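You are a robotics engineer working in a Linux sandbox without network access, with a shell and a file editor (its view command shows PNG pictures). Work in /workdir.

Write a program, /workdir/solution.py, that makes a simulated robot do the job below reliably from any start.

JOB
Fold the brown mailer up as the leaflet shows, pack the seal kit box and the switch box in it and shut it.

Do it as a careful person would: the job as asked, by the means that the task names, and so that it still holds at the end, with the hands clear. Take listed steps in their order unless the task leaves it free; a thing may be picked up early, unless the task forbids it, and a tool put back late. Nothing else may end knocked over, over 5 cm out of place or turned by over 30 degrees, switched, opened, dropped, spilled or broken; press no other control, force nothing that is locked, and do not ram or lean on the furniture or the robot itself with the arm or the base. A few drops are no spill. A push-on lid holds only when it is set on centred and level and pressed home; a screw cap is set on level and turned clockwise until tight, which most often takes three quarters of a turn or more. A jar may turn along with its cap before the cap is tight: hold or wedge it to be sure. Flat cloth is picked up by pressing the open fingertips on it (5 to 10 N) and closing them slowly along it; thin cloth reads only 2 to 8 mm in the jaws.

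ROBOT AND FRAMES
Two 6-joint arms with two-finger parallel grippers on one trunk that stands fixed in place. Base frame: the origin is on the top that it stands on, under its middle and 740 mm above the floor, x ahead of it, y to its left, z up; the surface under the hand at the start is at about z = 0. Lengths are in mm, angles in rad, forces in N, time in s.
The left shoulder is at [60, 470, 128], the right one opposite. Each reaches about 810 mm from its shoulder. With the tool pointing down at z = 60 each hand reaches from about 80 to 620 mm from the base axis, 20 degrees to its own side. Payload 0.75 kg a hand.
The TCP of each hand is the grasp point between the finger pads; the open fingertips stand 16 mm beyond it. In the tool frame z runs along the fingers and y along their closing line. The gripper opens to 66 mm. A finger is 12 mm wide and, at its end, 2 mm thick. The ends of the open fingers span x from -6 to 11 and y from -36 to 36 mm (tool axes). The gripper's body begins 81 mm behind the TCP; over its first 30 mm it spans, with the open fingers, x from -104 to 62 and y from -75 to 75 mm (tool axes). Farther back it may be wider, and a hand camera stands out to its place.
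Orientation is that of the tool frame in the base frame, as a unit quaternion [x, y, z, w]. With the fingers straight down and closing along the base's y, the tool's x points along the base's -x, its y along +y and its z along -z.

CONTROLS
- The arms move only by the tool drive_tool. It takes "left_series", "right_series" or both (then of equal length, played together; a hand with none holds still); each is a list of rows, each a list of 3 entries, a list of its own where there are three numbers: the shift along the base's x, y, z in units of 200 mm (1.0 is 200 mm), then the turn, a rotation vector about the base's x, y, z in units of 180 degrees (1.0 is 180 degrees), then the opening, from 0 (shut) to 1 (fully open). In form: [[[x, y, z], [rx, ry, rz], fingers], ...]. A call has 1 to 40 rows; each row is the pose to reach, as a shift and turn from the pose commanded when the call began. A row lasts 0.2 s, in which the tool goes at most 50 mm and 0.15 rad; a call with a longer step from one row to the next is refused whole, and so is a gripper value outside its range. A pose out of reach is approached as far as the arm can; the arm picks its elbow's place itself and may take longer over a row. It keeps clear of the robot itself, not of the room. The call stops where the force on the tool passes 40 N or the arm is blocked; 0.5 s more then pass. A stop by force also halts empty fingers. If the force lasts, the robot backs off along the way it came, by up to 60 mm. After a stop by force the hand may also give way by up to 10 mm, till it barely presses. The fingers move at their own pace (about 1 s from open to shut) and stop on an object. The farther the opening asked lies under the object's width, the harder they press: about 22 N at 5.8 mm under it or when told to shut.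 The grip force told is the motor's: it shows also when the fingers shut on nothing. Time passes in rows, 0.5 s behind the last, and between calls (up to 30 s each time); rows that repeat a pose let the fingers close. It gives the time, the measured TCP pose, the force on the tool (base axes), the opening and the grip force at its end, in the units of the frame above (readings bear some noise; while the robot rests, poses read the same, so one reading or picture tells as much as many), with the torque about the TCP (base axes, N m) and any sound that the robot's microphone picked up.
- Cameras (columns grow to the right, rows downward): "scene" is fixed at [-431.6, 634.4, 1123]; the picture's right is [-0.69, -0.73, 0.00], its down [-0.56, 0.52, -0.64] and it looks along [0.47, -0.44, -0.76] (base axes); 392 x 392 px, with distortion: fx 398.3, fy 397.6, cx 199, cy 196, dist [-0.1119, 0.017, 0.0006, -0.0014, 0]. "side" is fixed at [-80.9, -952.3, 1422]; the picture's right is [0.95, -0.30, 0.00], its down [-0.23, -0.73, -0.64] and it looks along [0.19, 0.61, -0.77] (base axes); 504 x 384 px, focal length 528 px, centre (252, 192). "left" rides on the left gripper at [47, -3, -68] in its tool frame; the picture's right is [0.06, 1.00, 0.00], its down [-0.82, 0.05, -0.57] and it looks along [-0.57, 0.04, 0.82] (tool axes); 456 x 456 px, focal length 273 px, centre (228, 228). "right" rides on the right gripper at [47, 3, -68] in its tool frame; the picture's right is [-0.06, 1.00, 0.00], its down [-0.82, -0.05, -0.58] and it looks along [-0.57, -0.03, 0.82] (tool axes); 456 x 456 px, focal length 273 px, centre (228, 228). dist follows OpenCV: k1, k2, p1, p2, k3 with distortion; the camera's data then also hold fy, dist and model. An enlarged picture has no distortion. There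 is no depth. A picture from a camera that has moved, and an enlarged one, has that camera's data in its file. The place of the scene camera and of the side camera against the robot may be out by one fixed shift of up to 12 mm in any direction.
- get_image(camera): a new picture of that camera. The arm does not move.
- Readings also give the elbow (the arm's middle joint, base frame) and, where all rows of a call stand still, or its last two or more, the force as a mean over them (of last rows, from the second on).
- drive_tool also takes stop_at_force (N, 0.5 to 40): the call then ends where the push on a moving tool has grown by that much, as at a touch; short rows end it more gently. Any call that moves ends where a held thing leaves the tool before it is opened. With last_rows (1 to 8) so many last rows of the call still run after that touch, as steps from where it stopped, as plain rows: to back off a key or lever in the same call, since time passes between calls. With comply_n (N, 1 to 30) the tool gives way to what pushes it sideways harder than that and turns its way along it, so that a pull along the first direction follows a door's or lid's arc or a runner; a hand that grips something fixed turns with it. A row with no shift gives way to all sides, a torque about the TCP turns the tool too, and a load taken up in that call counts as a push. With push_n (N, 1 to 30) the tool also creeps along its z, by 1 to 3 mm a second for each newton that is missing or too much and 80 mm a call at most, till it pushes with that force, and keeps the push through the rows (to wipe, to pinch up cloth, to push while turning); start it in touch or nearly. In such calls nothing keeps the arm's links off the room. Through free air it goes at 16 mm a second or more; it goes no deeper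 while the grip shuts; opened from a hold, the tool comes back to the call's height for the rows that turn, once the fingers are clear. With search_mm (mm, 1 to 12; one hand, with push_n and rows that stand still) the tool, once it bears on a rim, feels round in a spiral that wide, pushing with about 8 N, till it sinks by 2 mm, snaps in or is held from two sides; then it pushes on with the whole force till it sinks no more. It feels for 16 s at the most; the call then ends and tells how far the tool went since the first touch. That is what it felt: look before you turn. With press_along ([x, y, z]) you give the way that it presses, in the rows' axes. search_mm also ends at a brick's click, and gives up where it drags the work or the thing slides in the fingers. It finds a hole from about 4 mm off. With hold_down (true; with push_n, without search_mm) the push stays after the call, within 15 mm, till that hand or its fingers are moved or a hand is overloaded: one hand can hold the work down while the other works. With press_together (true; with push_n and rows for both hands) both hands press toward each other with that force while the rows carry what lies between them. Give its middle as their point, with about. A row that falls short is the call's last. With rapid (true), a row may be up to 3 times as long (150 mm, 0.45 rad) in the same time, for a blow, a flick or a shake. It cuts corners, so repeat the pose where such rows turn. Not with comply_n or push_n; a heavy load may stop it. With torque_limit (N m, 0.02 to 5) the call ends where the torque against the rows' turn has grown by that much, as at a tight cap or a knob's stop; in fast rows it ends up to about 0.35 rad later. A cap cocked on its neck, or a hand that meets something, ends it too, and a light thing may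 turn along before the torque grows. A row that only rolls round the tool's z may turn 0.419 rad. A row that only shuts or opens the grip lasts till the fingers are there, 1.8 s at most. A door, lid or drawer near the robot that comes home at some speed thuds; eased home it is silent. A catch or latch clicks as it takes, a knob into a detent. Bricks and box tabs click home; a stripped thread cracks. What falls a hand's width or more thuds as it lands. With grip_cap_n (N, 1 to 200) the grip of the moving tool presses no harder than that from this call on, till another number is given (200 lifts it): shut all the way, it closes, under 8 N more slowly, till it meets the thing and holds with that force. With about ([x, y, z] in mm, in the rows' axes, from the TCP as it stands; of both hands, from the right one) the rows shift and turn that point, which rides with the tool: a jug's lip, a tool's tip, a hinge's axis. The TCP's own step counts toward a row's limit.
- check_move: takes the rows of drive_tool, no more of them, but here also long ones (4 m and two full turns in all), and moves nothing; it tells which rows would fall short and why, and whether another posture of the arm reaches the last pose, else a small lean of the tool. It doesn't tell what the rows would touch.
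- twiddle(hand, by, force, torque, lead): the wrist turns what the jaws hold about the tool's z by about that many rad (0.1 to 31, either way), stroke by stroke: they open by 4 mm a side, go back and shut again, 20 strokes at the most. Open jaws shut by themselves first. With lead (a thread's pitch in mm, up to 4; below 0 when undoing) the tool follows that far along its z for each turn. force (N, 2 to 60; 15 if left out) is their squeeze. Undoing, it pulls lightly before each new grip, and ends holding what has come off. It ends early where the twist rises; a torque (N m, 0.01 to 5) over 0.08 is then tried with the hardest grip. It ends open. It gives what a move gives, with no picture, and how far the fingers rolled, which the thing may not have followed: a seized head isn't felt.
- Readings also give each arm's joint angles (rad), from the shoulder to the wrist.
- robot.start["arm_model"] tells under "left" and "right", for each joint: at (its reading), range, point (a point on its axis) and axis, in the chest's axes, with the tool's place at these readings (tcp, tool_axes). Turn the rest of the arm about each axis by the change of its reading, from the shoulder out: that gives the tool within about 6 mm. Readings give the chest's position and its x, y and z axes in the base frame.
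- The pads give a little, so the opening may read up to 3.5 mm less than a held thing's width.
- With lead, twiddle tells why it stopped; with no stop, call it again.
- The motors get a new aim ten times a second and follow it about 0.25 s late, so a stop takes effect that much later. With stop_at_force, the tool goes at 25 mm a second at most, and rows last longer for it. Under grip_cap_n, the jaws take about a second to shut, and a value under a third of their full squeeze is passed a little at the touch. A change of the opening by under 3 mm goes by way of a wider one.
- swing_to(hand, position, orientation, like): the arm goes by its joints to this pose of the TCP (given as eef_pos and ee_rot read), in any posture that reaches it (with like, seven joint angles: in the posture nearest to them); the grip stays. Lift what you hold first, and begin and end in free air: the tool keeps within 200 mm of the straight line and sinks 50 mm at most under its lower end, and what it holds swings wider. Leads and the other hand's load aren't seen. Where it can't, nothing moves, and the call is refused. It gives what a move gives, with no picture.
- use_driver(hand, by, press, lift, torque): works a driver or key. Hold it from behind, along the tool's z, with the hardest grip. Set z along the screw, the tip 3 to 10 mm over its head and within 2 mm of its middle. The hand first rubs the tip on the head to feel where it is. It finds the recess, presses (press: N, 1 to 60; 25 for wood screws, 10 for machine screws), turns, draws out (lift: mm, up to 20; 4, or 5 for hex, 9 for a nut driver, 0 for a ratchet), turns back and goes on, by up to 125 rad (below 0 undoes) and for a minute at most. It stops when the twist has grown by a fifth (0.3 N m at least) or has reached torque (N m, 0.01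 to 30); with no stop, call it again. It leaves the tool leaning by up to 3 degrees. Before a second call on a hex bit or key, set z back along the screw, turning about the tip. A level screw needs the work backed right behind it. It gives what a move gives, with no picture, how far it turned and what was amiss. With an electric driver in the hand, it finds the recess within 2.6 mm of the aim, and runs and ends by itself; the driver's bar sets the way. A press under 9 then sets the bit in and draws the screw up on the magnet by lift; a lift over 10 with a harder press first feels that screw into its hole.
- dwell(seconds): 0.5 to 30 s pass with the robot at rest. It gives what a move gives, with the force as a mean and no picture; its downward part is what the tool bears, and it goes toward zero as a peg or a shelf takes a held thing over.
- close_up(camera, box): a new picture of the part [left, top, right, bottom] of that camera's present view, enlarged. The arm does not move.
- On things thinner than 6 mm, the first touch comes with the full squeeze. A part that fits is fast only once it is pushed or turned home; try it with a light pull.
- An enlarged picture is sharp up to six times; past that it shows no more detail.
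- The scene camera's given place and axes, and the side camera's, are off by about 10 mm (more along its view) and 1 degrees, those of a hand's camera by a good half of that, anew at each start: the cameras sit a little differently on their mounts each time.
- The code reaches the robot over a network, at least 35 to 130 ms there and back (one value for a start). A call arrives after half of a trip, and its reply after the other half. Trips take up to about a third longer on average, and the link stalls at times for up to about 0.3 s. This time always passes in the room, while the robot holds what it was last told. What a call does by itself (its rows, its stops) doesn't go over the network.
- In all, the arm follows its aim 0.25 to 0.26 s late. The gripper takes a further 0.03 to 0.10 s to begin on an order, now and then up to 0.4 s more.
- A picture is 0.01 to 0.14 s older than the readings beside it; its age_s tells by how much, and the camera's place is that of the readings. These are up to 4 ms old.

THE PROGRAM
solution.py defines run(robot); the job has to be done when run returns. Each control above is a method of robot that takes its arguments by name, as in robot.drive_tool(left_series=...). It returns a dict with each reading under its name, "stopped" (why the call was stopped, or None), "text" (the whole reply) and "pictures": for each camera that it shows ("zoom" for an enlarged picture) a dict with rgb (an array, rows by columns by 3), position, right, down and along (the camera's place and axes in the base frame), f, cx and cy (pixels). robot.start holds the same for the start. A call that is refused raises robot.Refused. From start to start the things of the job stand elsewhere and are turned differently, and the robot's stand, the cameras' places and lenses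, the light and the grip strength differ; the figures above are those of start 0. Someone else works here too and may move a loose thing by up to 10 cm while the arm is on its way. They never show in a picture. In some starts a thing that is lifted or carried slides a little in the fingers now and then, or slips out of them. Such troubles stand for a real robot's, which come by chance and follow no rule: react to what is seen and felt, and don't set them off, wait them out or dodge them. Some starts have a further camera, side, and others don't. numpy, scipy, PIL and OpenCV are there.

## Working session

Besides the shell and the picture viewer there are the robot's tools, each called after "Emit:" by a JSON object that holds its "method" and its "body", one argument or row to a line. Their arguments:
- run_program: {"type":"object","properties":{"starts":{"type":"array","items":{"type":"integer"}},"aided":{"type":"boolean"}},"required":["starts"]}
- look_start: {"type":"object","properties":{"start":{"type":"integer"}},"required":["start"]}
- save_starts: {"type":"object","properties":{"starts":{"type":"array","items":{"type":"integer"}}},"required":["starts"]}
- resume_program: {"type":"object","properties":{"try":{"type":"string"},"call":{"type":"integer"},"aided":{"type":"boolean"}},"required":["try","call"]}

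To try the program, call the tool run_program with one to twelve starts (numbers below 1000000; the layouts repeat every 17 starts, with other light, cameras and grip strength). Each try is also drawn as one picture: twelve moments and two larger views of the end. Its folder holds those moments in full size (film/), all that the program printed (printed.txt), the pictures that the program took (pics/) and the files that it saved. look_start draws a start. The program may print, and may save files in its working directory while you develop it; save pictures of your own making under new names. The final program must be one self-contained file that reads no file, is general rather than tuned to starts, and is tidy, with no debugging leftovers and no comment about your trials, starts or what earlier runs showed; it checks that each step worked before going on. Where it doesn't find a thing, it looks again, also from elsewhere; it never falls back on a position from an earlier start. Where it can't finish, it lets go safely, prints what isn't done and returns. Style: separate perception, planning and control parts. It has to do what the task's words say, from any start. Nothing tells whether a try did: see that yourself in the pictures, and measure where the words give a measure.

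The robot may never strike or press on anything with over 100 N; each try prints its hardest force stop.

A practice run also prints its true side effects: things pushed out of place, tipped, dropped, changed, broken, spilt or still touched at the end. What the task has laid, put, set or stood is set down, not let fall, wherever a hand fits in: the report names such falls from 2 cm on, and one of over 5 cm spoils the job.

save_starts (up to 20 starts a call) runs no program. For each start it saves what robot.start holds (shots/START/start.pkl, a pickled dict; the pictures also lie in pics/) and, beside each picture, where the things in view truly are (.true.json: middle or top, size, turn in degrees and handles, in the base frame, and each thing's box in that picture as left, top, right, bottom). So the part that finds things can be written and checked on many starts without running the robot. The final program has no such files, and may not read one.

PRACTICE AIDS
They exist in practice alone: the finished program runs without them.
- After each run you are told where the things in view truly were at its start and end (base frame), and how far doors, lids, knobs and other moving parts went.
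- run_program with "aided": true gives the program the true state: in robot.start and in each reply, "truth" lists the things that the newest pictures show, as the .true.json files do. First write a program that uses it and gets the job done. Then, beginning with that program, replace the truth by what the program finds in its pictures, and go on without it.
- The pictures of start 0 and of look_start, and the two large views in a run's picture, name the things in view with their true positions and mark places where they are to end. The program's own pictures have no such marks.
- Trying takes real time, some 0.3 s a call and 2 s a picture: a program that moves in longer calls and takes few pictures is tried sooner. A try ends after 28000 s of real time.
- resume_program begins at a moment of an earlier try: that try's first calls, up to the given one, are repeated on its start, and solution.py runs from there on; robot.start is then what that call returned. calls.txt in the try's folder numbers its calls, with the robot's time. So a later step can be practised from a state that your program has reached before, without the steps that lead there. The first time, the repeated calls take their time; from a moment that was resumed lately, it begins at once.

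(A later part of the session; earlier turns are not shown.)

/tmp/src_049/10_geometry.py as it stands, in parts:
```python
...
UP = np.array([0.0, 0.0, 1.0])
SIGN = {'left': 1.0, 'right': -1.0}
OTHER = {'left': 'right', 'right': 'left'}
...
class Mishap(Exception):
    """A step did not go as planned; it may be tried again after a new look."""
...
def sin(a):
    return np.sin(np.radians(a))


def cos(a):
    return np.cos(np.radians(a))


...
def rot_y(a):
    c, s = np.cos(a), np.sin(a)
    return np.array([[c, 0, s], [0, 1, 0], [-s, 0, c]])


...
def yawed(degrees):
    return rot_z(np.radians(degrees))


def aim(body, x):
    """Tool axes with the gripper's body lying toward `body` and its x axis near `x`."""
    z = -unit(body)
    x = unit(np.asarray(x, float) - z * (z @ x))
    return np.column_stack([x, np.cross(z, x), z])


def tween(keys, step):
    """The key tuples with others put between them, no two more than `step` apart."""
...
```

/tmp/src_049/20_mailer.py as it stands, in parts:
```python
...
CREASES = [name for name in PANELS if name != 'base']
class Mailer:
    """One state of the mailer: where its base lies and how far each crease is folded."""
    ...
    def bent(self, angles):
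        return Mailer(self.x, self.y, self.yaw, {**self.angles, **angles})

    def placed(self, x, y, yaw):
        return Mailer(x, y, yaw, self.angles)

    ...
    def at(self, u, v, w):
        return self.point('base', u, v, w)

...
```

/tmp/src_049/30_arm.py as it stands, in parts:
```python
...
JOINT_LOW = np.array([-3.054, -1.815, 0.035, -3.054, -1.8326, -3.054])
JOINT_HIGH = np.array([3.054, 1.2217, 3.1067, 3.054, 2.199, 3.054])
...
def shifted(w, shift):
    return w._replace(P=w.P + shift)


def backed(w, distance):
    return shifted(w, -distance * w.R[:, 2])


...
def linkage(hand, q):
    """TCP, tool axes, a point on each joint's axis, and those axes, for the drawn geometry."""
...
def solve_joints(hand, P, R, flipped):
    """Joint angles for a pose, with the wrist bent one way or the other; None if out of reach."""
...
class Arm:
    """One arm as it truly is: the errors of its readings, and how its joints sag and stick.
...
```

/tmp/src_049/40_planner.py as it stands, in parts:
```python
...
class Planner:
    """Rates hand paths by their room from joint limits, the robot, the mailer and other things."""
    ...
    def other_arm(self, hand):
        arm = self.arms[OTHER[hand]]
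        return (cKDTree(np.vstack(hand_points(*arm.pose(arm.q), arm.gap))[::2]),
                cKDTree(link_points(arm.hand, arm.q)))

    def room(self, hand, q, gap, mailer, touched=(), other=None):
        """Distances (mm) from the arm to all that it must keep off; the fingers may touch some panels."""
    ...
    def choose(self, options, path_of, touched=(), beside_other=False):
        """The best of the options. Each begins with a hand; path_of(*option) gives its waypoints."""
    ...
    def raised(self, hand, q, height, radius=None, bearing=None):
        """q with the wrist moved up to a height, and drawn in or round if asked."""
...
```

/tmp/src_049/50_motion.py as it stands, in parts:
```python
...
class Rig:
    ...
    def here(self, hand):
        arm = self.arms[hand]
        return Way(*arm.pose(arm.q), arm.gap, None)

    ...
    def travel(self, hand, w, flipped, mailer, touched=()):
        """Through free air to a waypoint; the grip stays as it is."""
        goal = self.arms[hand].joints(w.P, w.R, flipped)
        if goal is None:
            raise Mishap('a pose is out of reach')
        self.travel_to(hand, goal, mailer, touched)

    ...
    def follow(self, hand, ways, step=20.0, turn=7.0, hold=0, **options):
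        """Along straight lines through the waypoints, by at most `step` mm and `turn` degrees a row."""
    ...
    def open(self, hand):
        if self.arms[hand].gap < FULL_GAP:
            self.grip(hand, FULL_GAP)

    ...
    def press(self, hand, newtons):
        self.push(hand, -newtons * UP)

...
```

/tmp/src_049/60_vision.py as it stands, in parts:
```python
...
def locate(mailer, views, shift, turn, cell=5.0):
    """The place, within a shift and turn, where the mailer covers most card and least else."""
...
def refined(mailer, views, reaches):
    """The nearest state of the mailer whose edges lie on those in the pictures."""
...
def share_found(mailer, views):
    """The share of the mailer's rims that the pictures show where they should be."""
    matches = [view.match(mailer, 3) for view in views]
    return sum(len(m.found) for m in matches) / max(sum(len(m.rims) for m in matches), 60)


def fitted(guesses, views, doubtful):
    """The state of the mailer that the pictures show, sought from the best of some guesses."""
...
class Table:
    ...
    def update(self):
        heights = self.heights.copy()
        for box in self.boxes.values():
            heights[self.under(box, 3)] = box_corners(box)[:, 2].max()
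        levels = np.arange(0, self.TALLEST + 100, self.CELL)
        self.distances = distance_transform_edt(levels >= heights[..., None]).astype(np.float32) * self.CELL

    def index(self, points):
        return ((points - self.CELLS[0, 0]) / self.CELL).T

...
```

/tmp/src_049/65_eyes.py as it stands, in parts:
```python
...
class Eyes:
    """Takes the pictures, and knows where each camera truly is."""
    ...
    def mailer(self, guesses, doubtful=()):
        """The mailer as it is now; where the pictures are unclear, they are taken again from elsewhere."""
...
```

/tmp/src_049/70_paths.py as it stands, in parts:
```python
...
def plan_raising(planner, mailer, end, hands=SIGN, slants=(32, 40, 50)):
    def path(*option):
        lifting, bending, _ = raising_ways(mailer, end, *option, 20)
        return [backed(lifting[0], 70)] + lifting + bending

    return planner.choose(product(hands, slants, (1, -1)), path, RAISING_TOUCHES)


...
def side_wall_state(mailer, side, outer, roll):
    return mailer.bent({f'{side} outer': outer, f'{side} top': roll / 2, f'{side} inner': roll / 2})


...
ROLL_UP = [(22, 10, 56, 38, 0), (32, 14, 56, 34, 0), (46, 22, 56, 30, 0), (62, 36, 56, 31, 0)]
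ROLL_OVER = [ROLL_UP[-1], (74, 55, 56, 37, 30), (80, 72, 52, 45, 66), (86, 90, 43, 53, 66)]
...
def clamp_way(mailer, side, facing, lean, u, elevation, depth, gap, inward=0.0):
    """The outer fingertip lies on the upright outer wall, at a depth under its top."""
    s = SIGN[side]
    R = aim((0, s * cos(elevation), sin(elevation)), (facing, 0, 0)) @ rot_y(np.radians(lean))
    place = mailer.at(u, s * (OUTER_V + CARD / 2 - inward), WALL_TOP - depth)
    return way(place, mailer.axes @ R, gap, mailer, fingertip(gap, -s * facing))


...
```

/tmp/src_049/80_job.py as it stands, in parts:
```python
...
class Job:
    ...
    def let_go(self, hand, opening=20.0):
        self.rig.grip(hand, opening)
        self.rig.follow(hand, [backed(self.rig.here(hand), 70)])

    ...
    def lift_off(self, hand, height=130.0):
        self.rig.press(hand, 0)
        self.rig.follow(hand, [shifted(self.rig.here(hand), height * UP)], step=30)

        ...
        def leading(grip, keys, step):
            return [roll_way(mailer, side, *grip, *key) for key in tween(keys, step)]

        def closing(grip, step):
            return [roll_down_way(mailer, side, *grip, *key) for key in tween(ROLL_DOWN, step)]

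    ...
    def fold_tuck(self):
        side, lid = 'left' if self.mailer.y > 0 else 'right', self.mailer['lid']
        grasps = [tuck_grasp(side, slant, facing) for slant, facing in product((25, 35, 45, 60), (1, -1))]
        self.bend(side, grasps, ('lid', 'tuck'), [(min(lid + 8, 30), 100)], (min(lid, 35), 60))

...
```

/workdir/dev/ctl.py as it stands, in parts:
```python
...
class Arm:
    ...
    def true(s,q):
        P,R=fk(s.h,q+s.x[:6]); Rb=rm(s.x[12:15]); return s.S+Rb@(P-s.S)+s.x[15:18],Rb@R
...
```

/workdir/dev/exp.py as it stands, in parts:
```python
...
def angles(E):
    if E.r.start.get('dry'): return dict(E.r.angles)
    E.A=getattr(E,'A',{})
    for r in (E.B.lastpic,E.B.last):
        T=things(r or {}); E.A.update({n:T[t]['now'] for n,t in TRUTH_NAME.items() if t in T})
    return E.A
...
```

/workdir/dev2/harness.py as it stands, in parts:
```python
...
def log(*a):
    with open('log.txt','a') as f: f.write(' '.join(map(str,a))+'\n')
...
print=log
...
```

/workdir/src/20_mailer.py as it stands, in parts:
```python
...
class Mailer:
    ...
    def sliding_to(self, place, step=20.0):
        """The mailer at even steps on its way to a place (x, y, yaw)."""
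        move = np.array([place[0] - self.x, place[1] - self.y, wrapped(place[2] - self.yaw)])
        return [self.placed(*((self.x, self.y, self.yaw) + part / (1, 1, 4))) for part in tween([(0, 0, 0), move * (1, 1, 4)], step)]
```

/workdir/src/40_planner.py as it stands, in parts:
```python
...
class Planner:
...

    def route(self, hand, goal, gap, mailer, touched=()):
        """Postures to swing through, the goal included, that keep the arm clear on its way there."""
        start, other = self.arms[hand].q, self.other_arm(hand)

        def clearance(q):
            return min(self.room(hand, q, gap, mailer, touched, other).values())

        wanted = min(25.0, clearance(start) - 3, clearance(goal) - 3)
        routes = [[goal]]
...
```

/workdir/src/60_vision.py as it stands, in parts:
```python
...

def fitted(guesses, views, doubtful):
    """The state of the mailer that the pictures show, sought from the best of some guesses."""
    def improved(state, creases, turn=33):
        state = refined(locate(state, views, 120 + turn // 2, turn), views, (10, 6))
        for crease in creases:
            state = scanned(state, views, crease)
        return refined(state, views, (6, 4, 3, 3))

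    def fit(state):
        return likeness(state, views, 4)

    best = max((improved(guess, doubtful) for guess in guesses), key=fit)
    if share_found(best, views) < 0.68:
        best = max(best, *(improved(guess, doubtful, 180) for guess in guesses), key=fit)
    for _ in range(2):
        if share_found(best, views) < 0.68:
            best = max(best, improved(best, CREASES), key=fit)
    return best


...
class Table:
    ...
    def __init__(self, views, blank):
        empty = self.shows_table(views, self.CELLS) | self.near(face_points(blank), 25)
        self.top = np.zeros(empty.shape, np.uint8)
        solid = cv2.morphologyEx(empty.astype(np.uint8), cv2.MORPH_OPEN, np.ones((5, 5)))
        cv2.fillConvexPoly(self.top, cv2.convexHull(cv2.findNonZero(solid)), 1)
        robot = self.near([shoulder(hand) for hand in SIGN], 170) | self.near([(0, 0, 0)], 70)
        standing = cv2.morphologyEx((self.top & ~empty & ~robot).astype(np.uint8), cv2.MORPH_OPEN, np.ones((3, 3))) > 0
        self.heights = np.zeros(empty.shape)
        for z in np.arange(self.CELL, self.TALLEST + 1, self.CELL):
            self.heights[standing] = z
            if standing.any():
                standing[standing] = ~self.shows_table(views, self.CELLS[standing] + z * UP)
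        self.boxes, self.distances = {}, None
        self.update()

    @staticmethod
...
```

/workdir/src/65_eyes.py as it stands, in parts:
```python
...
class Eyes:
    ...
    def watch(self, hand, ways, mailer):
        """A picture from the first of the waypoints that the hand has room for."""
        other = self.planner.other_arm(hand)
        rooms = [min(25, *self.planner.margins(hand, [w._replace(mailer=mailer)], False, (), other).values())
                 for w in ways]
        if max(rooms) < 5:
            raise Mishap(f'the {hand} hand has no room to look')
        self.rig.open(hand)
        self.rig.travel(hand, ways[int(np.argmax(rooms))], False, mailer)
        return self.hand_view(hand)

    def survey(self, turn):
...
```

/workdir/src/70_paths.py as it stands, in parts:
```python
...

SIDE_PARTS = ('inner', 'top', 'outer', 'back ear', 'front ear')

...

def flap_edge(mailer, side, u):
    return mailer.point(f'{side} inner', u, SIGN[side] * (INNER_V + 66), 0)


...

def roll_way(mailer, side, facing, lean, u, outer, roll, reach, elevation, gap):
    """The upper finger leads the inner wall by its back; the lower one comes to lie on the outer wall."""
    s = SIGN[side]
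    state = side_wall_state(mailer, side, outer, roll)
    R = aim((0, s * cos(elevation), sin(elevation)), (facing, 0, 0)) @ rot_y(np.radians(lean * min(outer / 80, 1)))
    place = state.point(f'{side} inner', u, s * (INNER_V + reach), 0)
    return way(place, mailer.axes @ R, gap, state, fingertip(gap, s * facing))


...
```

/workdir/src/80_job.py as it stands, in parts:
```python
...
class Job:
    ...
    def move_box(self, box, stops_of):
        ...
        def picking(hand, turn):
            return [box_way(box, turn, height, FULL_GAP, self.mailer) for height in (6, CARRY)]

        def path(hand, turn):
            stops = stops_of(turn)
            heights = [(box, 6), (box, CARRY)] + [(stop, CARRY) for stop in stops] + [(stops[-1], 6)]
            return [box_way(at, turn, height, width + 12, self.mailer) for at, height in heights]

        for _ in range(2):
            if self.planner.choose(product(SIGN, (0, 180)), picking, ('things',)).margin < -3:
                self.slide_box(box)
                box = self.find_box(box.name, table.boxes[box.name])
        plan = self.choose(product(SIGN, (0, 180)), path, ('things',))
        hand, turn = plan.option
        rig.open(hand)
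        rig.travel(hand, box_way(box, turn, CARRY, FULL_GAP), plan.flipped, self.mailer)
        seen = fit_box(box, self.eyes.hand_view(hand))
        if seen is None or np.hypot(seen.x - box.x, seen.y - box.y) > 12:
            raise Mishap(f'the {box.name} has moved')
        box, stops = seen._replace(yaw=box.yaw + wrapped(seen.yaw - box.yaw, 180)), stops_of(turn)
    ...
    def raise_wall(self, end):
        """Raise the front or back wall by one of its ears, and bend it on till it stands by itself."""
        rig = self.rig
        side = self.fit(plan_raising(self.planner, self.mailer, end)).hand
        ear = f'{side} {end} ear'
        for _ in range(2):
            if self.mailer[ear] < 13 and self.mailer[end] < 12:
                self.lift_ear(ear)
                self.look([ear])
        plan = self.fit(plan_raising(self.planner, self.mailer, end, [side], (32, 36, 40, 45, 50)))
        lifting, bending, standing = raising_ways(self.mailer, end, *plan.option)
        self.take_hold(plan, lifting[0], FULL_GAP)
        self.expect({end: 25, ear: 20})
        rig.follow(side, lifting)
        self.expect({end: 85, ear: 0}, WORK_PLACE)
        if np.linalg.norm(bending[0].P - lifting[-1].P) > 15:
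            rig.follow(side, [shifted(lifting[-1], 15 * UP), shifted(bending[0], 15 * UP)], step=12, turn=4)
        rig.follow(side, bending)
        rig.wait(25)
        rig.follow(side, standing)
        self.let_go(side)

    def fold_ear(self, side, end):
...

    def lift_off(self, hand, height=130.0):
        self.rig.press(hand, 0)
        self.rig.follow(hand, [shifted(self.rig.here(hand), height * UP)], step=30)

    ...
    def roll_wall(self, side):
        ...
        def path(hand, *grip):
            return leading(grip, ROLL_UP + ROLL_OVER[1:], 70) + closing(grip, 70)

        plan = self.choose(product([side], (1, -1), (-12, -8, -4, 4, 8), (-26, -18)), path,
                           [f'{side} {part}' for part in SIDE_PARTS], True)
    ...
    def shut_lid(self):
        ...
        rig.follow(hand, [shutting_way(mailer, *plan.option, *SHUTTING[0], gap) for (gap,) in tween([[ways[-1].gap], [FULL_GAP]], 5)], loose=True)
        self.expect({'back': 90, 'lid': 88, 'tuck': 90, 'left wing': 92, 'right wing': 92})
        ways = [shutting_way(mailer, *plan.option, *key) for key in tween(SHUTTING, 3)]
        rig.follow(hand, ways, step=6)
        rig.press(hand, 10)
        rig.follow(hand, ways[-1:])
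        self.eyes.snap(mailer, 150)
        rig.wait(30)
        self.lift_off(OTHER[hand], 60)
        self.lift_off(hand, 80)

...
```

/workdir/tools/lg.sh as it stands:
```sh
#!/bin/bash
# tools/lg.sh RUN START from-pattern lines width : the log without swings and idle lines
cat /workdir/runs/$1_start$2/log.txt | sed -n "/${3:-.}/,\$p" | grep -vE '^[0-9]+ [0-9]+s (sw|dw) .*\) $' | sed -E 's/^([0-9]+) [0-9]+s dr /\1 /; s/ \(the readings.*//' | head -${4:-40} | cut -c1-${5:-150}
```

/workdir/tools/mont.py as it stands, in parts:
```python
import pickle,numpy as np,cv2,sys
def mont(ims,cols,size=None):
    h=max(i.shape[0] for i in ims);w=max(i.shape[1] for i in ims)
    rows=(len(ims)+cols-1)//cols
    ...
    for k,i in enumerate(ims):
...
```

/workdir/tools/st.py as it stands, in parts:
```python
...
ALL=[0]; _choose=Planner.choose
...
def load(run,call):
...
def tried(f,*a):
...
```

View /workdir/view/a.png

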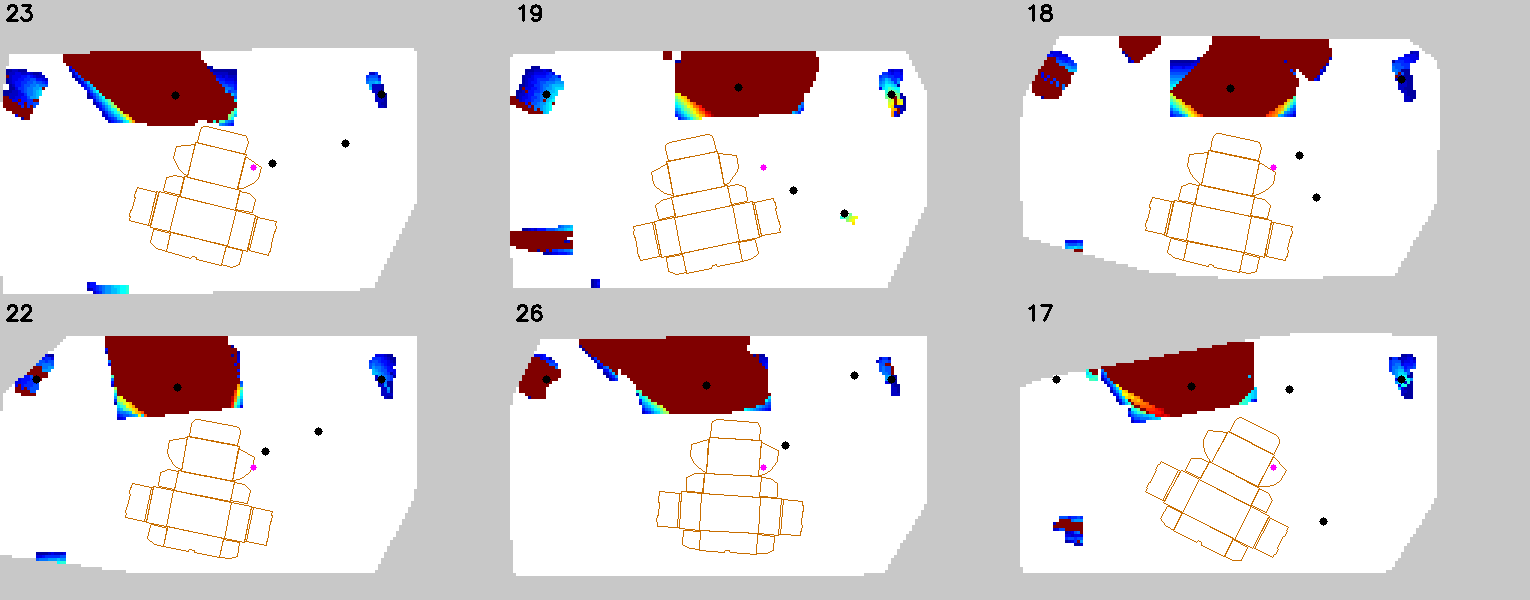

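```bash
cd /workdir && python - <<'E'
import json,glob
for s in range(17):
    seen={}
    for f in glob.glob(f'shots/{s}/**/*.true.json',recursive=True):
        t=json.load(open(f)); t=t['things'] if isinstance(t,dict) else t
        for x in t: seen[x['name']]=x
    L=seen.get('mailer leaflet'); m=seen['brown mailer']
    print(s,L and (L['centre'],L['yaw'],L.get('size'),L.get('tilt')),m['centre'][:2],m['yaw']+90,[ (n[:4],seen[n]['centre'][:2]) for n in ('seal kit box','switch box') if n in seen])
E
python - <<'E'
import cv2,glob,sys; sys.path.insert(0,'/workdir/tools')
from mont import mont
fs=[sorted(glob.glob(f'/workdir/runs/049_start{s}/pics/*side*.png'))[0] for s in (23,19)]+[sorted(glob.glob(f'/workdir/shots/14/**/*scene*.png',recursive=True))[0]]
cv2.imwrite('/workdir/view/a.png',mont([cv2.imread(f) for f in fs],3))
E
```

```text
0 ([557.0, 275.0, 133.0], -80.0, [420.0, 193.0, 265.0], 0) [143.0, 189.0] -27.0 [('seal', [547.0, -54.0]), ('swit', [108.0, -165.0])]
1 ([551.0, 142.0, 133.0], -89.0, [420.0, 193.0, 265.0], 0) [82.0, 182.0] -11.0 [('seal', [326.0, -86.0]), ('swit', [188.0, -144.0])]
2 ([553.0, 84.0, 133.0], -87.0, [420.0, 193.0, 265.0], 0) [82.0, 188.0] 11.0 [('seal', [211.0, -99.0]), ('swit', [132.0, -270.0])]
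3 ([551.0, 41.0, 133.0], -90.0, [420.0, 193.0, 265.0], 0) [125.0, 156.0] -15.0 [('seal', [416.0, -326.0]), ('swit', [240.0, -191.0])]
4 ([592.0, 127.0, 133.0], -91.0, [420.0, 193.0, 265.0], 0) [162.0, 155.0] 4.0 [('seal', [463.0, -213.0]), ('swit', [209.0, -170.0])]
5 ([555.0, 252.0, 133.0], -84.0, [420.0, 193.0, 265.0], 0) [125.0, 182.0] -11.0 [('seal', [406.0, -217.0]), ('swit', [340.0, -40.0])]
6 ([527.0, 259.0, 133.0], -93.0, [420.0, 193.0, 265.0], 0) [112.0, 167.0] -15.0 [('seal', [366.0, -305.0]), ('swit', [299.0, -63.0])]
7 ([601.0, 129.0, 133.0], -91.0, [420.0, 193.0, 265.0], 0) [141.0, 142.0] -17.0 [('seal', [421.0, 5.0]), ('swit', [334.0, -280.0])]
8 ([556.0, 91.0, 133.0], -102.0, [420.0, 193.0, 265.0], 0) [133.0, 65.0] 7.0 [('seal', [520.0, -277.0]), ('swit', [172.0, -226.0])]
9 ([561.0, 190.0, 133.0], -89.0, [420.0, 193.0, 265.0], 0) [132.0, 111.0] -4.0 [('seal', [592.0, -302.0]), ('swit', [360.0, -72.0])]
10 ([554.0, 166.0, 133.0], -86.0, [420.0, 193.0, 265.0], 0) [98.0, 174.0] 29.0 [('seal', [350.0, -30.0]), ('swit', [353.0, -274.0])]
11 ([542.0, 269.0, 133.0], -80.0, [420.0, 193.0, 265.0], 0) [149.0, 117.0] 17.0 [('seal', [509.0, -143.0]), ('swit', [363.0, -149.0])]
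12 ([550.0, 92.0, 133.0], -105.0, [420.0, 193.0, 265.0], 0) [117.0, 144.0] 6.0 [('seal', [609.0, -262.0]), ('swit', [283.0, -120.0])]
13 ([610.0, 148.0, 133.0], -90.0, [420.0, 193.0, 265.0], 0) [150.0, 200.0] -35.0 [('seal', [365.0, -125.0]), ('swit', [147.0, -182.0])]
14 None [252.0, -17.0] 148.0 [('seal', [119.0, 280.0]), ('swit', [182.0, 430.0])]
15 None [174.0, 175.0] -14.0 [('seal', [343.0, -131.0]), ('swit', [274.0, -260.0])]
16 ([588.0, 90.0, 133.0], -89.0, [420.0, 193.0, 265.0], 0) [84.0, 179.0] -34.0 [('seal', [416.0, -77.0]), ('swit', [265.0, -206.0])]
```

View /workdir/view/a.png

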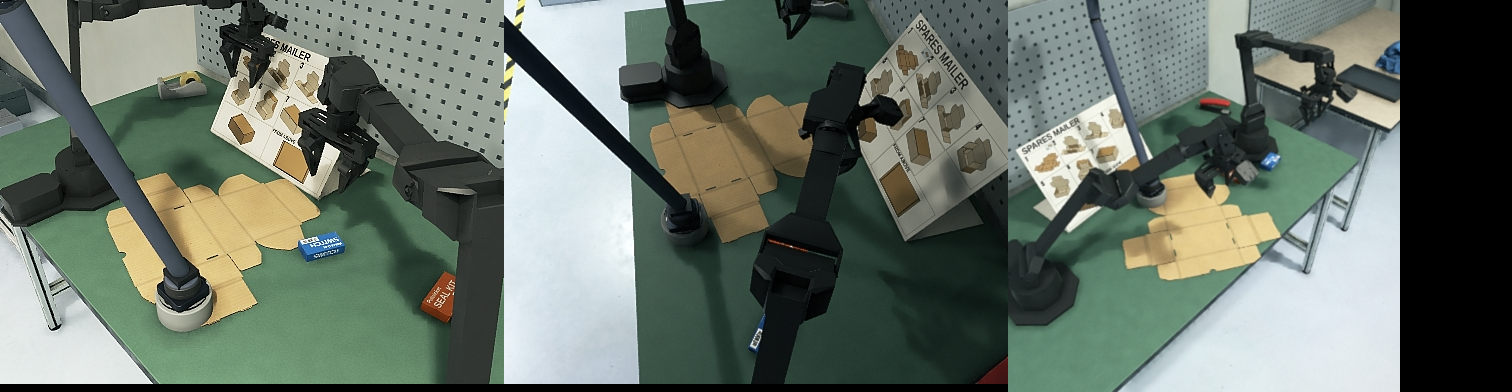

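```bash
cd /workdir && tools/lg.sh 049 18 'tuck in at' 22 200; for s in 19 20 24; do tools/lg.sh 049 $s 'tuck in at' 14 160 | grep -v '^[0-9]* [rl] e[0-9]/' ; done
cat > /tmp/a.py <<'E'
exec(open('/workdir/tools/st.py').read())
J=load('049_start22',252); np.set_printoptions(precision=2)
_r=Planner.route
def route(s,hand,goal,gap,mailer,touched=()):
    o=s.other_arm(hand); start=s.arms[hand].q
    f=lambda q:{k:int(v) for k,v in s.room(hand,q,gap,mailer,touched,o).items() if v<25}
    print(start,f(start),goal,f(goal))
    for height in (340,520):
      a,b=s.raised(hand,start,height),s.raised(hand,goal,height)
      print(height,[f(q) for q in tween([start,a,b,goal],0.1) if f(q)])
    return _r(s,hand,goal,gap,mailer,touched)
Planner.route=route
tried(J.raise_wall,'back')
E
python /tmp/a.py | cut -c1-700
```

```text
#### folding the tuck in at call 684
  plan ('right', 32, -1) flip 20 {} 0.0s
685 r e4/1 F[1 2 1] g0.0/25 M(272,3,4) 
691 r e2/0 F[1 0 5] g0.0/25 M(272,3,4) 
692 r e2/1 F[ 0 -1 17] g0.0/25 M(272,3,4) 
  plan ('left', Grasp(panel='tuck', point=(285.0, 58.0), slant=45.0, facing=1))  -5 {'left wing': 0, 'left outer': 3, 'left front ear': 5, 'left top': 6, 'wrist': 9, 'left inner': 10} 0.2s
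696 l e0/0 F[ 1 -1 3] g29.7/0 M(272,3,4) 
697 l e2/0 F[-1 2 4] g2.0/33 M(272,3,4) 
698 l e49/57 F[0 1 2] g2.1/33 M(272,3,4) li=10 tu=43
699 l e2/1 F[-4 5 4] g2.1/33 M(272,3,4) li=13 tu=97
701 l e2/1 F[-1 -3 0] g2.0/33 M(273,3,3) li=5 tu=58
702 l e1/0 F[ 0 -2 -2] g19.9/0 M(273,3,3) 
703 l e1/0 F[ 1 -4 0] g19.9/0 M(273,3,3) 
704 r e2/1 F[ 0 1 -3] g0.0/24 M(273,3,3) 
705 l e2/0 F[0 0 0] g66.1/0 M(273,3,3) 
709 r e5/1 F[ 2 0 -1] g65.9/0 M(273,3,3) 
710 1166s sw r e3/1 F[ 0 0 -3] g65.9/0 M(349,-31,31) li=4 tu=46
  look M(346,-32,30) ba=90 li=4 tu=44 fr=86 lw=91 lbe=97 lfe=81 lo=90 lt=102 li=91 rw=90 rbe=85 rfe=86 ro=88 rt=54 ri=93 | d(-3.1,-1.4,-0.9) lbe=97/90 lfe=81/90 lt=102/83 li=91/97 rbe=85/90 rt=54/81 r
#### bringing the mailer back at call 715
  plan ('right', -30, 0, 1)  8 {'tuck': 7} 0.3s
719 r e2/0 F[0 0 2] g23.6/0 M(349,-30,31) 
720 r e2/0 F[-1 0 8] g2.0/33 M(348,-31,31) 
#### folding the tuck in at call 745
  plan ('left', 32, -1) flip 20 {} 0.1s
  plan ('right', Grasp(panel='tuck', point=(285.0, -58.0), slant=-60.0, facing=-1)) flip -3 {'right wing': -2, 'wrist': 5} 0.2s
760 r e39/47 F[-1 1 4] g2.1/22 M(282,-3,-2) li=5 tu=54
#### folding the tuck in at call 651
  plan ('right', 32, -1) flip 20 {} 0.1s
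  plan ('left', Grasp(panel='tuck', point=(285.0, 58.0), slant=45.0, facing=1))  -4 {'left wing': 0, 'left outer': 5, 'left top': 6, 'wrist': 7, 'left front ear
665 l e50/58 F[-1 1 2] g1.9/28 M(278,5,2) li=9 tu=39
#### folding the tuck in at call 717
  plan ('right', 32, -1) flip 21 {} 0.1s
  plan ('left', Grasp(panel='tuck', point=(285.0, 58.0), slant=60.0, facing=1)) flip -2 {'left wing': -2, 'wrist': 10} 0.3s
732 l e40/48 F[-1 2 4] g2.2/29 M(284,6,-0) li=9 tu=53
[ 1.   -0.7   1.83  0.06  1.88 -0.34] {} [ 0.31  0.28  2.01 -2.52 -1.55  2.75] {'things': 5}
340 [{'things': 16}, {'things': 14}, {'things': 9}, {'things': 4}, {'things': -6}, {'things': -13}, {'things': -15}, {'things': -7}, {'things': 5}]
520 [{'things': 6}, {'things': -22}, {'things': -38}, {'things': -64}, {'things': -75}, {'things': -50}, {'things': -15}, {'things': 5}]
MISHAP no clear way for the left arm
```

```bash
cd /workdir && grep -E '^7(0[4-9]|1[0-2]) ' runs/049_start18/log.txt | cut -c1-120;  grep -E '^ *7(0[6-9]|1[0-1])' runs/049_start18/calls.txt | cut -c1-330
cat > /tmp/a.py <<'E'
exec(open('/workdir/tools/st.py').read())
J=load('049_start18',684); np.set_printoptions(precision=2)
J.fold_tuck()
_r=Planner.route
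def route(s,hand,goal,gap,mailer,touched=()):
    o=s.other_arm(hand); start=s.arms[hand].q
    f=lambda q:{k:int(v) for k,v in s.room(hand,q,gap,mailer,touched,o).items() if v<30}
    r=_r(s,hand,goal,gap,mailer,touched)
    print(hand,start,r); print([f(q) for q in tween([start,*r],0.1) if f(q)])
    print([linkage(hand,q)[0].round() for q in tween([start,*r],0.3)])
    return r
Planner.route=route
Eyes.fixed_view=lambda *a:None; fitted=lambda g,v,d:g[0]; share_found=lambda *a:1
tried(J.look)
E
python /tmp/a.py | cut -c1-900
```

```text
704 1155s dr r e2/1 F[ 0 1 -3] g0.0/24 M(273,3,3) 
705 1158s dr l e2/0 F[0 0 0] g66.1/0 M(273,3,3) 
706 1161s sw l e1/0 F[-2 3 -4] g66.1/0 M(273,3,3) 
707 1162s dw M(273,3,3) 
709 1164s dr r e5/1 F[ 2 0 -1] g65.9/0 M(273,3,3) 
710 1166s sw r e3/1 F[ 0 0 -3] g65.9/0 M(349,-31,31) li=4 tu=46
711 1168s sw r e4/1 F[ 0 0 -3] g65.9/0 M(349,-30,31) 
712 1170s dw M(349,-30,31) 
706 1160.6 s swing_to
707 1161.8 s dwell
708 1161.8 s get_image
709 1164.1 s drive_tool
710 1166.3 s swing_to
711 1168.4 s swing_to
left [ 1.4  -0.35  2.39 -1.7   0.6   0.7 ] [array([ 0.97, -0.13,  1.39,  0.07,  1.74, -0.41])]
[]
[array([236., 121., 234.]), array([287., 144., 263.]), array([314., 173., 275.]), array([318., 194., 278.]), array([302., 202., 282.]), array([273., 197., 296.]), array([239., 187., 327.])]
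right [ 0.79 -0.08  2.29 -1.68 -0.71  1.18] [array([ 0.98, -0.13,  1.39,  0.09,  1.69, -0.42])]
[{'right wing': -2}, {'lid': 21, 'tuck': 24, 'right wing': -3}, {'lid': -3, 'tuck': 5, 'right wing': -1}, {'lid': 19, 'tuck': 11, 'right wing': 8}, {'lid': 12, 'tuck': -5, 'right wing': 12}, {'lid': 9, 'tuck': 2, 'right wing': 17}, {'lid': 22, 'tuck': 20, 'right wing': 28}]
[array([ 241., -102.,  151.]), array([307., -84., 193.]), array([362., -86., 234.]), array([ 400., -102.,  266.]), array([ 418., -124.,  284.]), array([ 415., -144.,  292.]), array([ 392., -157.,  294.]), array([ 351., -163.,  297.]), array([ 297., -166.,  308.]), array([ 236., -174.,  330.])]
```

```bash
cd /workdir && cat > tools/ed.py <<'E'
import os; os.chdir('/workdir/src')
def sub(f,a,b,n=1):
    f=[x for x in os.listdir('.') if x.startswith(str(f))][0]
    s=open(f).read(); assert s.count(a)==n,(f,a,s.count(a)); open(f,'w').write(s.replace(a,b))
def block(f,start,end,new):
    f=[x for x in os.listdir('.') if x.startswith(str(f))][0]
    s=open(f).read(); assert s.count(start)==1,(f,start,s.count(start)); i=s.index(start); j=s.index(end,i+len(start)) if end else len(s); open(f,'w').write(s[:i]+new+s[j:])
E
python - <<'E'
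exec(open('/workdir/tools/ed.py').read())
# leaning leaflet
sub(60,'''        self.boxes, self.distances = {}, None
        self.update()
''','''        self.lean_leaflet_back(blank)
        self.boxes, self.distances = {}, None
        self.update()

    def lean_leaflet_back(self, blank):
        """The leaflet, by far the largest thing, leans back from its foot; the pictures cannot show that."""
        _, labels, stats, _ = cv2.connectedComponentsWithStats((self.heights > 0).astype(np.uint8))
        for label in 1 + np.flatnonzero(stats[1:, cv2.CC_STAT_AREA] > 500):
            cells = labels == label
            points = self.CELLS[cells] - blank.at(0, 0, 0)
            bearing = np.degrees(np.arctan2(*points.mean(0)[1::-1]))
            depths = [points @ yawed(bearing + turn)[:, 0] for turn in range(-45, 46)]
            depth = max((d - np.percentile(d, 1) for d in depths), key=lambda d: np.count_nonzero(d < 25))
            self.heights[cells] = np.minimum(self.heights[cells], 15 + 2.2 * np.maximum(depth, 0))
''')
# routes
block(40,'    def route(self',None,'''    def backed_off(self, hand, q):
        """q with the hand drawn back along its own length, if the arm can do that."""
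        P, R = linkage(hand, q)[:2]
        back = solve_joints(hand, P - 70 * R[:, 2], R, q[4] < 0)
        fits = back is not None and np.abs(back - q).max() < 0.6 and (back > JOINT_LOW).all() and (back < JOINT_HIGH).all()
        return back if fits else q

    def routes(self, hand, start, goal):
        """Ways from one posture to another, the plainest first, each a list of postures with the goal last."""
        for first, last in ((start, goal), (self.backed_off(hand, start), self.backed_off(hand, goal))):
            detours = [[]]
            for height in (340, 440, 520):
                a, b = self.raised(hand, first, height), self.raised(hand, last, height)
                detours += [[a], [b], [a, b]]
            for bearing in (0.4, -0.1):
                c, d = (self.raised(hand, q, 480, 330, bearing) for q in (first, last))
                detours += [[c, d], [self.raised(hand, first, 480), c, d, self.raised(hand, last, 480)]]
            for detour in detours:
                route = [start, first, *detour, last, goal]
                yield [b for a, b in zip(route, route[1:]) if np.abs(b - a).max() > 1e-3]

    def route(self, hand, goal, gap, mailer, touched=()):
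        """Postures to swing through that keep the arm clear; only near its ends may the way be tight."""
        start, other = self.arms[hand].q, self.other_arm(hand)

        def clearance(q):
            return min(self.room(hand, q, gap, mailer, touched, other).values())

        ends = [(q, clearance(q) - 3) for q in (start, goal)]
        best = (-np.inf, None)
        for route in self.routes(hand, start, goal):
            spare = np.inf
            for q in tween([start, *route], 0.08)[1:-1]:
                wanted = min(25.0, *(room + 40 * np.abs(q - end).max() for end, room in ends))
                spare = min(spare, clearance(q) - wanted)
                if spare <= best[0]:
                    break
            if spare >= 0:
                return route
            if spare > best[0]:
                best = (spare, route)
        if best[0] < -20:
            raise Mishap(f'no clear way for the {hand} arm')
        return best[1]

''')
sub(65,'''        self.rig.open(hand)
        self.rig.travel(hand, ways[int(np.argmax(rooms))], False, mailer)
''','''        self.rig.travel(hand, ways[int(np.argmax(rooms))], False, mailer)
        self.rig.open(hand)
''')
sub(80,'''    def lift_off(self, hand, height=130.0):
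        self.rig.press(hand, 0)
        self.rig.follow(hand, [shifted(self.rig.here(hand), height * UP)], step=30)''','''    def lift_off(self, hand, height=130.0, back=0.0):
        self.rig.press(hand, 0)
        self.rig.follow(hand, [shifted(backed(self.rig.here(hand), back), height * UP)], step=30)''')
sub(80,'''        self.let_go(side)
        self.lift_off(OTHER[side], 60)''','''        self.let_go(side)
        self.lift_off(OTHER[side], 45, 50)''')
sub(80,"self.lift_off(OTHER[hand], 60)","self.lift_off(OTHER[hand], 45, 50)")
# roll lean
sub(70,'''def roll_way(mailer, side, facing, lean, u, outer, roll, reach, elevation, gap):''','''def side_axes(side, facing, lean, elevation):
    """The hand points in at a side wall. As it comes upright it leans, to keep the wrist off its limit."""
    R = aim((0, SIGN[side] * cos(elevation), sin(elevation)), (facing, 0, 0))
    return R @ rot_y(np.radians(lean * np.clip((elevation - 60) / 24, 0, 1)))


def roll_way(mailer, side, facing, lean, u, outer, roll, reach, elevation, gap):''')
sub(70,'''    R = aim((0, s * cos(elevation), sin(elevation)), (facing, 0, 0)) @ rot_y(np.radians(lean * min(outer / 80, 1)))
''','''    R = side_axes(side, facing, lean, elevation)
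''')
sub(70,'''    s = SIGN[side]
    R = aim((0, s * cos(elevation), sin(elevation)), (facing, 0, 0)) @ rot_y(np.radians(lean))
''','''    s, R = SIGN[side], side_axes(side, facing, lean, elevation)
''')
sub(80,'''            return leading(grip, ROLL_UP + ROLL_OVER[1:], 70) + closing(grip, 70)

        plan = self.choose(product([side], (1, -1), (-12, -8, -4, 4, 8), (-26, -18)), path,''','''            rocked = clamp_way(side_wall_state(mailer, side, 90, 180), side, *grip, 93, 45, 9)
            return leading(grip, ROLL_UP + ROLL_OVER[1:], 70) + closing(grip, 70) + [rocked]

        plan = self.choose(product([side], [1], range(-16, -5, 2), (-30, -26)), path,''')
# locked creases
sub(60,'''def fitted(guesses, views, doubtful):
    """The state of the mailer that the pictures show, sought from the best of some guesses."""
    def improved(state, creases, turn=33):
        state = refined(locate(state, views, 120 + turn // 2, turn), views, (10, 6))
''','''def fitted(guesses, views, doubtful):
    """The state of the mailer that the pictures show, sought from the best of some guesses.

    Creases that are nearly flat, or locked by a rolled wall, are taken to be just so unless seen otherwise.
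    """
    def improved(state, creases, turn=33):
        state = state.bent({**{name: 0 for name in CREASES if abs(state[name]) < 8}, **dict.fromkeys(locked(state), 90)})
        state = refined(locate(state, views, 120 + turn // 2, turn), views, (10, 6))
''')
sub(60,'''    for _ in range(2):
        if share_found(best, views) < 0.68:
            best = max(best, improved(best, CREASES), key=fit)
''','''    for share in (0.68, 0.68, 0.55):
        if share_found(best, views) < share:
            creases = [name for name in CREASES if share < 0.6 or name not in locked(best)]
            best = max(best, improved(best, creases), key=fit)
''')
block(70,"SIDE_PARTS = (","def flap_edge","")
sub(20,'''        return [self.placed(*((self.x, self.y, self.yaw) + part / (1, 1, 4))) for part in tween([(0, 0, 0), move * (1, 1, 4)], step)]
''','''        return [self.placed(*((self.x, self.y, self.yaw) + part / (1, 1, 4))) for part in tween([(0, 0, 0), move * (1, 1, 4)], step)]


SIDE_PARTS = ('inner', 'top', 'outer', 'back ear', 'front ear')


def is_rolled(mailer, side):
    return mailer[f'{side} outer'] > 82 and mailer[f'{side} top'] + mailer[f'{side} inner'] > 168


def locked(mailer):
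    """The creases that rolled side walls hold at right angles."""
    return [f'{side} {part}' for side in SIGN if is_rolled(mailer, side) for part in SIDE_PARTS]

''')
E
cat > /tmp/a.py <<'E'
exec(open('/workdir/tools/st.py').read())
def stop(*a,**k): raise Mishap('stop')
ALL[0]=3
for s in (18,19,20,24,26):
  run=f'049_start{s}'
  for side in SIGN:
    g=re.search(side+r' wall at call (\d+)',open(f'/workdir/runs/{run}/log.txt').read())
    if not g: continue
    J=load(run,int(g.group(1))); J.planner.table.lean_leaflet_back(Mailer(120,150,0)); J.planner.table.update()
    J.brace=lambda h:J.mailer.bent({'back': 91, 'front': 91}); J.hold_side=lambda h:None; J.rig.grip=stop; tried(J.roll_wall,side)
E
python /tmp/a.py | grep -v stop | cut -c1-140
```

```text
    -4 ('left', 1, -10, -30) flip {'joints': 1, 'shoulder': 3, 'left wing': 4, 'lid': 4}
    -6 ('left', 1, -12, -30) flip {'left wing': 0, 'lid': 1, 'shoulder': 3, 'joints': 4, 'tuck': 8}
    -6 ('left', 1, -10, -26) flip {'left wing': 0, 'lid': 0, 'joints': 1, 'shoulder': 5, 'tuck': 11}
    0 ('right', 1, -10, -30) flip {'joints': 2, 'shoulder': 11}
    0 ('right', 1, -12, -30) flip {'joints': 5, 'right wing': 9, 'lid': 10, 'shoulder': 11}
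    -0 ('right', 1, -10, -26) flip {'joints': 2, 'right wing': 9, 'lid': 9}
    -3 ('left', 1, -10, -30) flip {'joints': 1, 'left wing': 4, 'lid': 4}
    -5 ('left', 1, -12, -30) flip {'left wing': 1, 'lid': 1, 'joints': 3, 'tuck': 9}
    -5 ('left', 1, -10, -26) flip {'left wing': 0, 'lid': 0, 'joints': 0}
    -3 ('right', 1, -12, -26) flip {'joints': 0, 'things': 5, 'shoulder': 8, 'lid': 9, 'right wing': 9}
    -4 ('right', 1, -14, -26) flip {'joints': 3, 'things': 5, 'lid': 5, 'right wing': 6, 'shoulder': 8, 'right top': 10}
    -4 ('right', 1, -14, -30) flip {'things': 2, 'joints': 3, 'shoulder': 6, 'lid': 9, 'right wing': 9, 'right top': 10}
    -3 ('left', 1, -10, -30) flip {'joints': 1, 'left wing': 4, 'lid': 4, 'shoulder': 9}
    -5 ('left', 1, -12, -30) flip {'left wing': 0, 'lid': 0, 'joints': 4, 'tuck': 6, 'shoulder': 9}
    -6 ('left', 1, -10, -26) flip {'left wing': 0, 'lid': 0, 'joints': 1, 'tuck': 10, 'shoulder': 11}
    -3 ('right', 1, -14, -30) flip {'joints': 0, 'lid': 8, 'right wing': 8, 'shoulder': 9, 'right top': 10}
    -4 ('right', 1, -16, -30) flip {'joints': 2, 'lid': 5, 'right wing': 5, 'right top': 7, 'right inner': 9, 'shoulder': 9, 'right outer': 
    -4 ('right', 1, -14, -26) flip {'joints': 0, 'lid': 4, 'right wing': 4, 'right top': 10, 'shoulder': 10}
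    -1 ('left', 1, -8, -30) flip {'joints': 2, 'left wing': 9, 'lid': 9, 'shoulder': 11}
    -1 ('left', 1, -10, -30) flip {'joints': 5, 'left wing': 6, 'lid': 6, 'shoulder': 11}
    -2 ('left', 1, -8, -26) flip {'joints': 2, 'left wing': 5, 'lid': 5}
    -1 ('right', 1, -12, -30) flip {'joints': 3, 'shoulder': 9, 'lid': 9, 'right wing': 9}
    -1 ('right', 1, -10, -30) flip {'joints': 0, 'shoulder': 9}
    -2 ('right', 1, -10, -26) flip {'joints': 0, 'lid': 9, 'right wing': 9, 'shoulder': 10}
    -8 ('left', 1, -12, -30) flip {'joints': -3, 'left wing': 0, 'lid': 0, 'shoulder': 2, 'tuck': 7}
    -10 ('left', 1, -14, -30) flip {'left wing': -3, 'lid': -2, 'tuck': -2, 'joints': 1, 'shoulder': 2, 'left top': 10}
    -10 ('left', 1, -12, -26) flip {'joints': -4, 'left wing': -3, 'lid': -2, 'tuck': 3, 'shoulder': 3}
```

```bash
cd /workdir && cat > /tmp/a.py <<'E'
exec(open('/workdir/tools/st.py').read())
P=Planner({h:Arm(h) for h in SIGN})
for yaw in (-35,-27,0,11,17,29):
    print('yaw',yaw,' rows x=60..180, cols y=0..200')
    for x in (60,90,120,150,180):
        print(x,' '.join('%4.0f%s'%(p.margin,p.hand[0]) for y in range(0,201,25) for p in [plan_raising(P,Mailer(x,y,yaw),'back')]))
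E
time python /tmp/a.py
```

```text
yaw -35  rows x=60..180, cols y=0..200
60  -12l    0l    3l    3l    4l    4l    4l    4l    4l
90  -18l   -1l   -0l    1l    1l    1l    2l    2l    2l
120  -31l  -11l   -6l    1l    1l    1l    1l    1l    1l
150  -11r  -11r  -11l   -1l    1l    1l    1l    1l    1l
180   -4r   -2r   -3r   -9r  -11l   -5l   -1l   -0l    1l
yaw -27  rows x=60..180, cols y=0..200
60   -2l    2l    3l    4l    5l    5l    4l    4l    4l
90   -6l    1l    3l    4l    4l    4l    4l    4l    4l
120   -6r   -0l    3l    3l    3l    3l    3l    3l    2l
150   -5r   -2r   -1l    1l    1l    1l    1l    1l    1l
180   -2r   -2r   -7r   -1l    1l    1l    1l    1l    1l
yaw 0  rows x=60..180, cols y=0..200
60    1l   -0l   -4l   -8l   -9l  -11l  -13l  -31l  -46l
90    0l    2l    0l   -3l   -7l   -8l   -9l  -11l  -19l
120    0l    2l    2l    2l   -0l   -2l   -4l   -5l   -8l
150   -1l    2l    3l    3l    3l    3l    2l    2l    2l
180   -3l    1l    3l    4l    4l    4l    4l    3l    3l
yaw 11  rows x=60..180, cols y=0..200
60    0r   -7r  -10l  -14l  -26l  -46l  -64l  -73l  -83l
90   -0r   -7l   -9l  -10l  -13l  -25l  -37l  -46l  -63l
120   -0l   -2l   -7l   -8l  -10l  -11l  -12l  -25l  -36l
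150    0l    1l   -1l   -5l   -8l   -8l   -9l   -9l  -11l
180   -1l    1l    2l    1l   -1l   -3l   -4l   -4l   -3l
yaw 17  rows x=60..180, cols y=0..200
60   -0r  -10l  -13l  -29l  -48l  -68l  -87l -100l -100l
90   -1r   -9l  -11l  -15l  -29l  -49l  -66l  -73l  -81l
120   -2r   -8l   -9l  -11l  -14l  -28l  -39l  -43l  -60l
150   -1l   -3l   -8l   -9l  -10l  -11l  -13l  -21l  -32l
180   -0l    0l   -2l   -6l   -8l   -9l   -9l   -9l   -9l
yaw 29  rows x=60..180, cols y=0..200
60   -4r  -23r  -47r -100l -100l -100l -100l -100l -100l
90   -9r  -13l  -24l  -48l -100l -100l -100l -100l -100l
120   -7l  -11l  -16l  -37l  -56l  -72l  -88l -100l -100l
150   -5l   -9l  -12l  -18l  -33l  -49l  -64l  -75l  -73l
180   -3l   -8l   -9l  -12l  -15l  -26l  -39l  -45l  -47l
real	0m35.987s
user	0m36.030s
sys	0m0.148s
```

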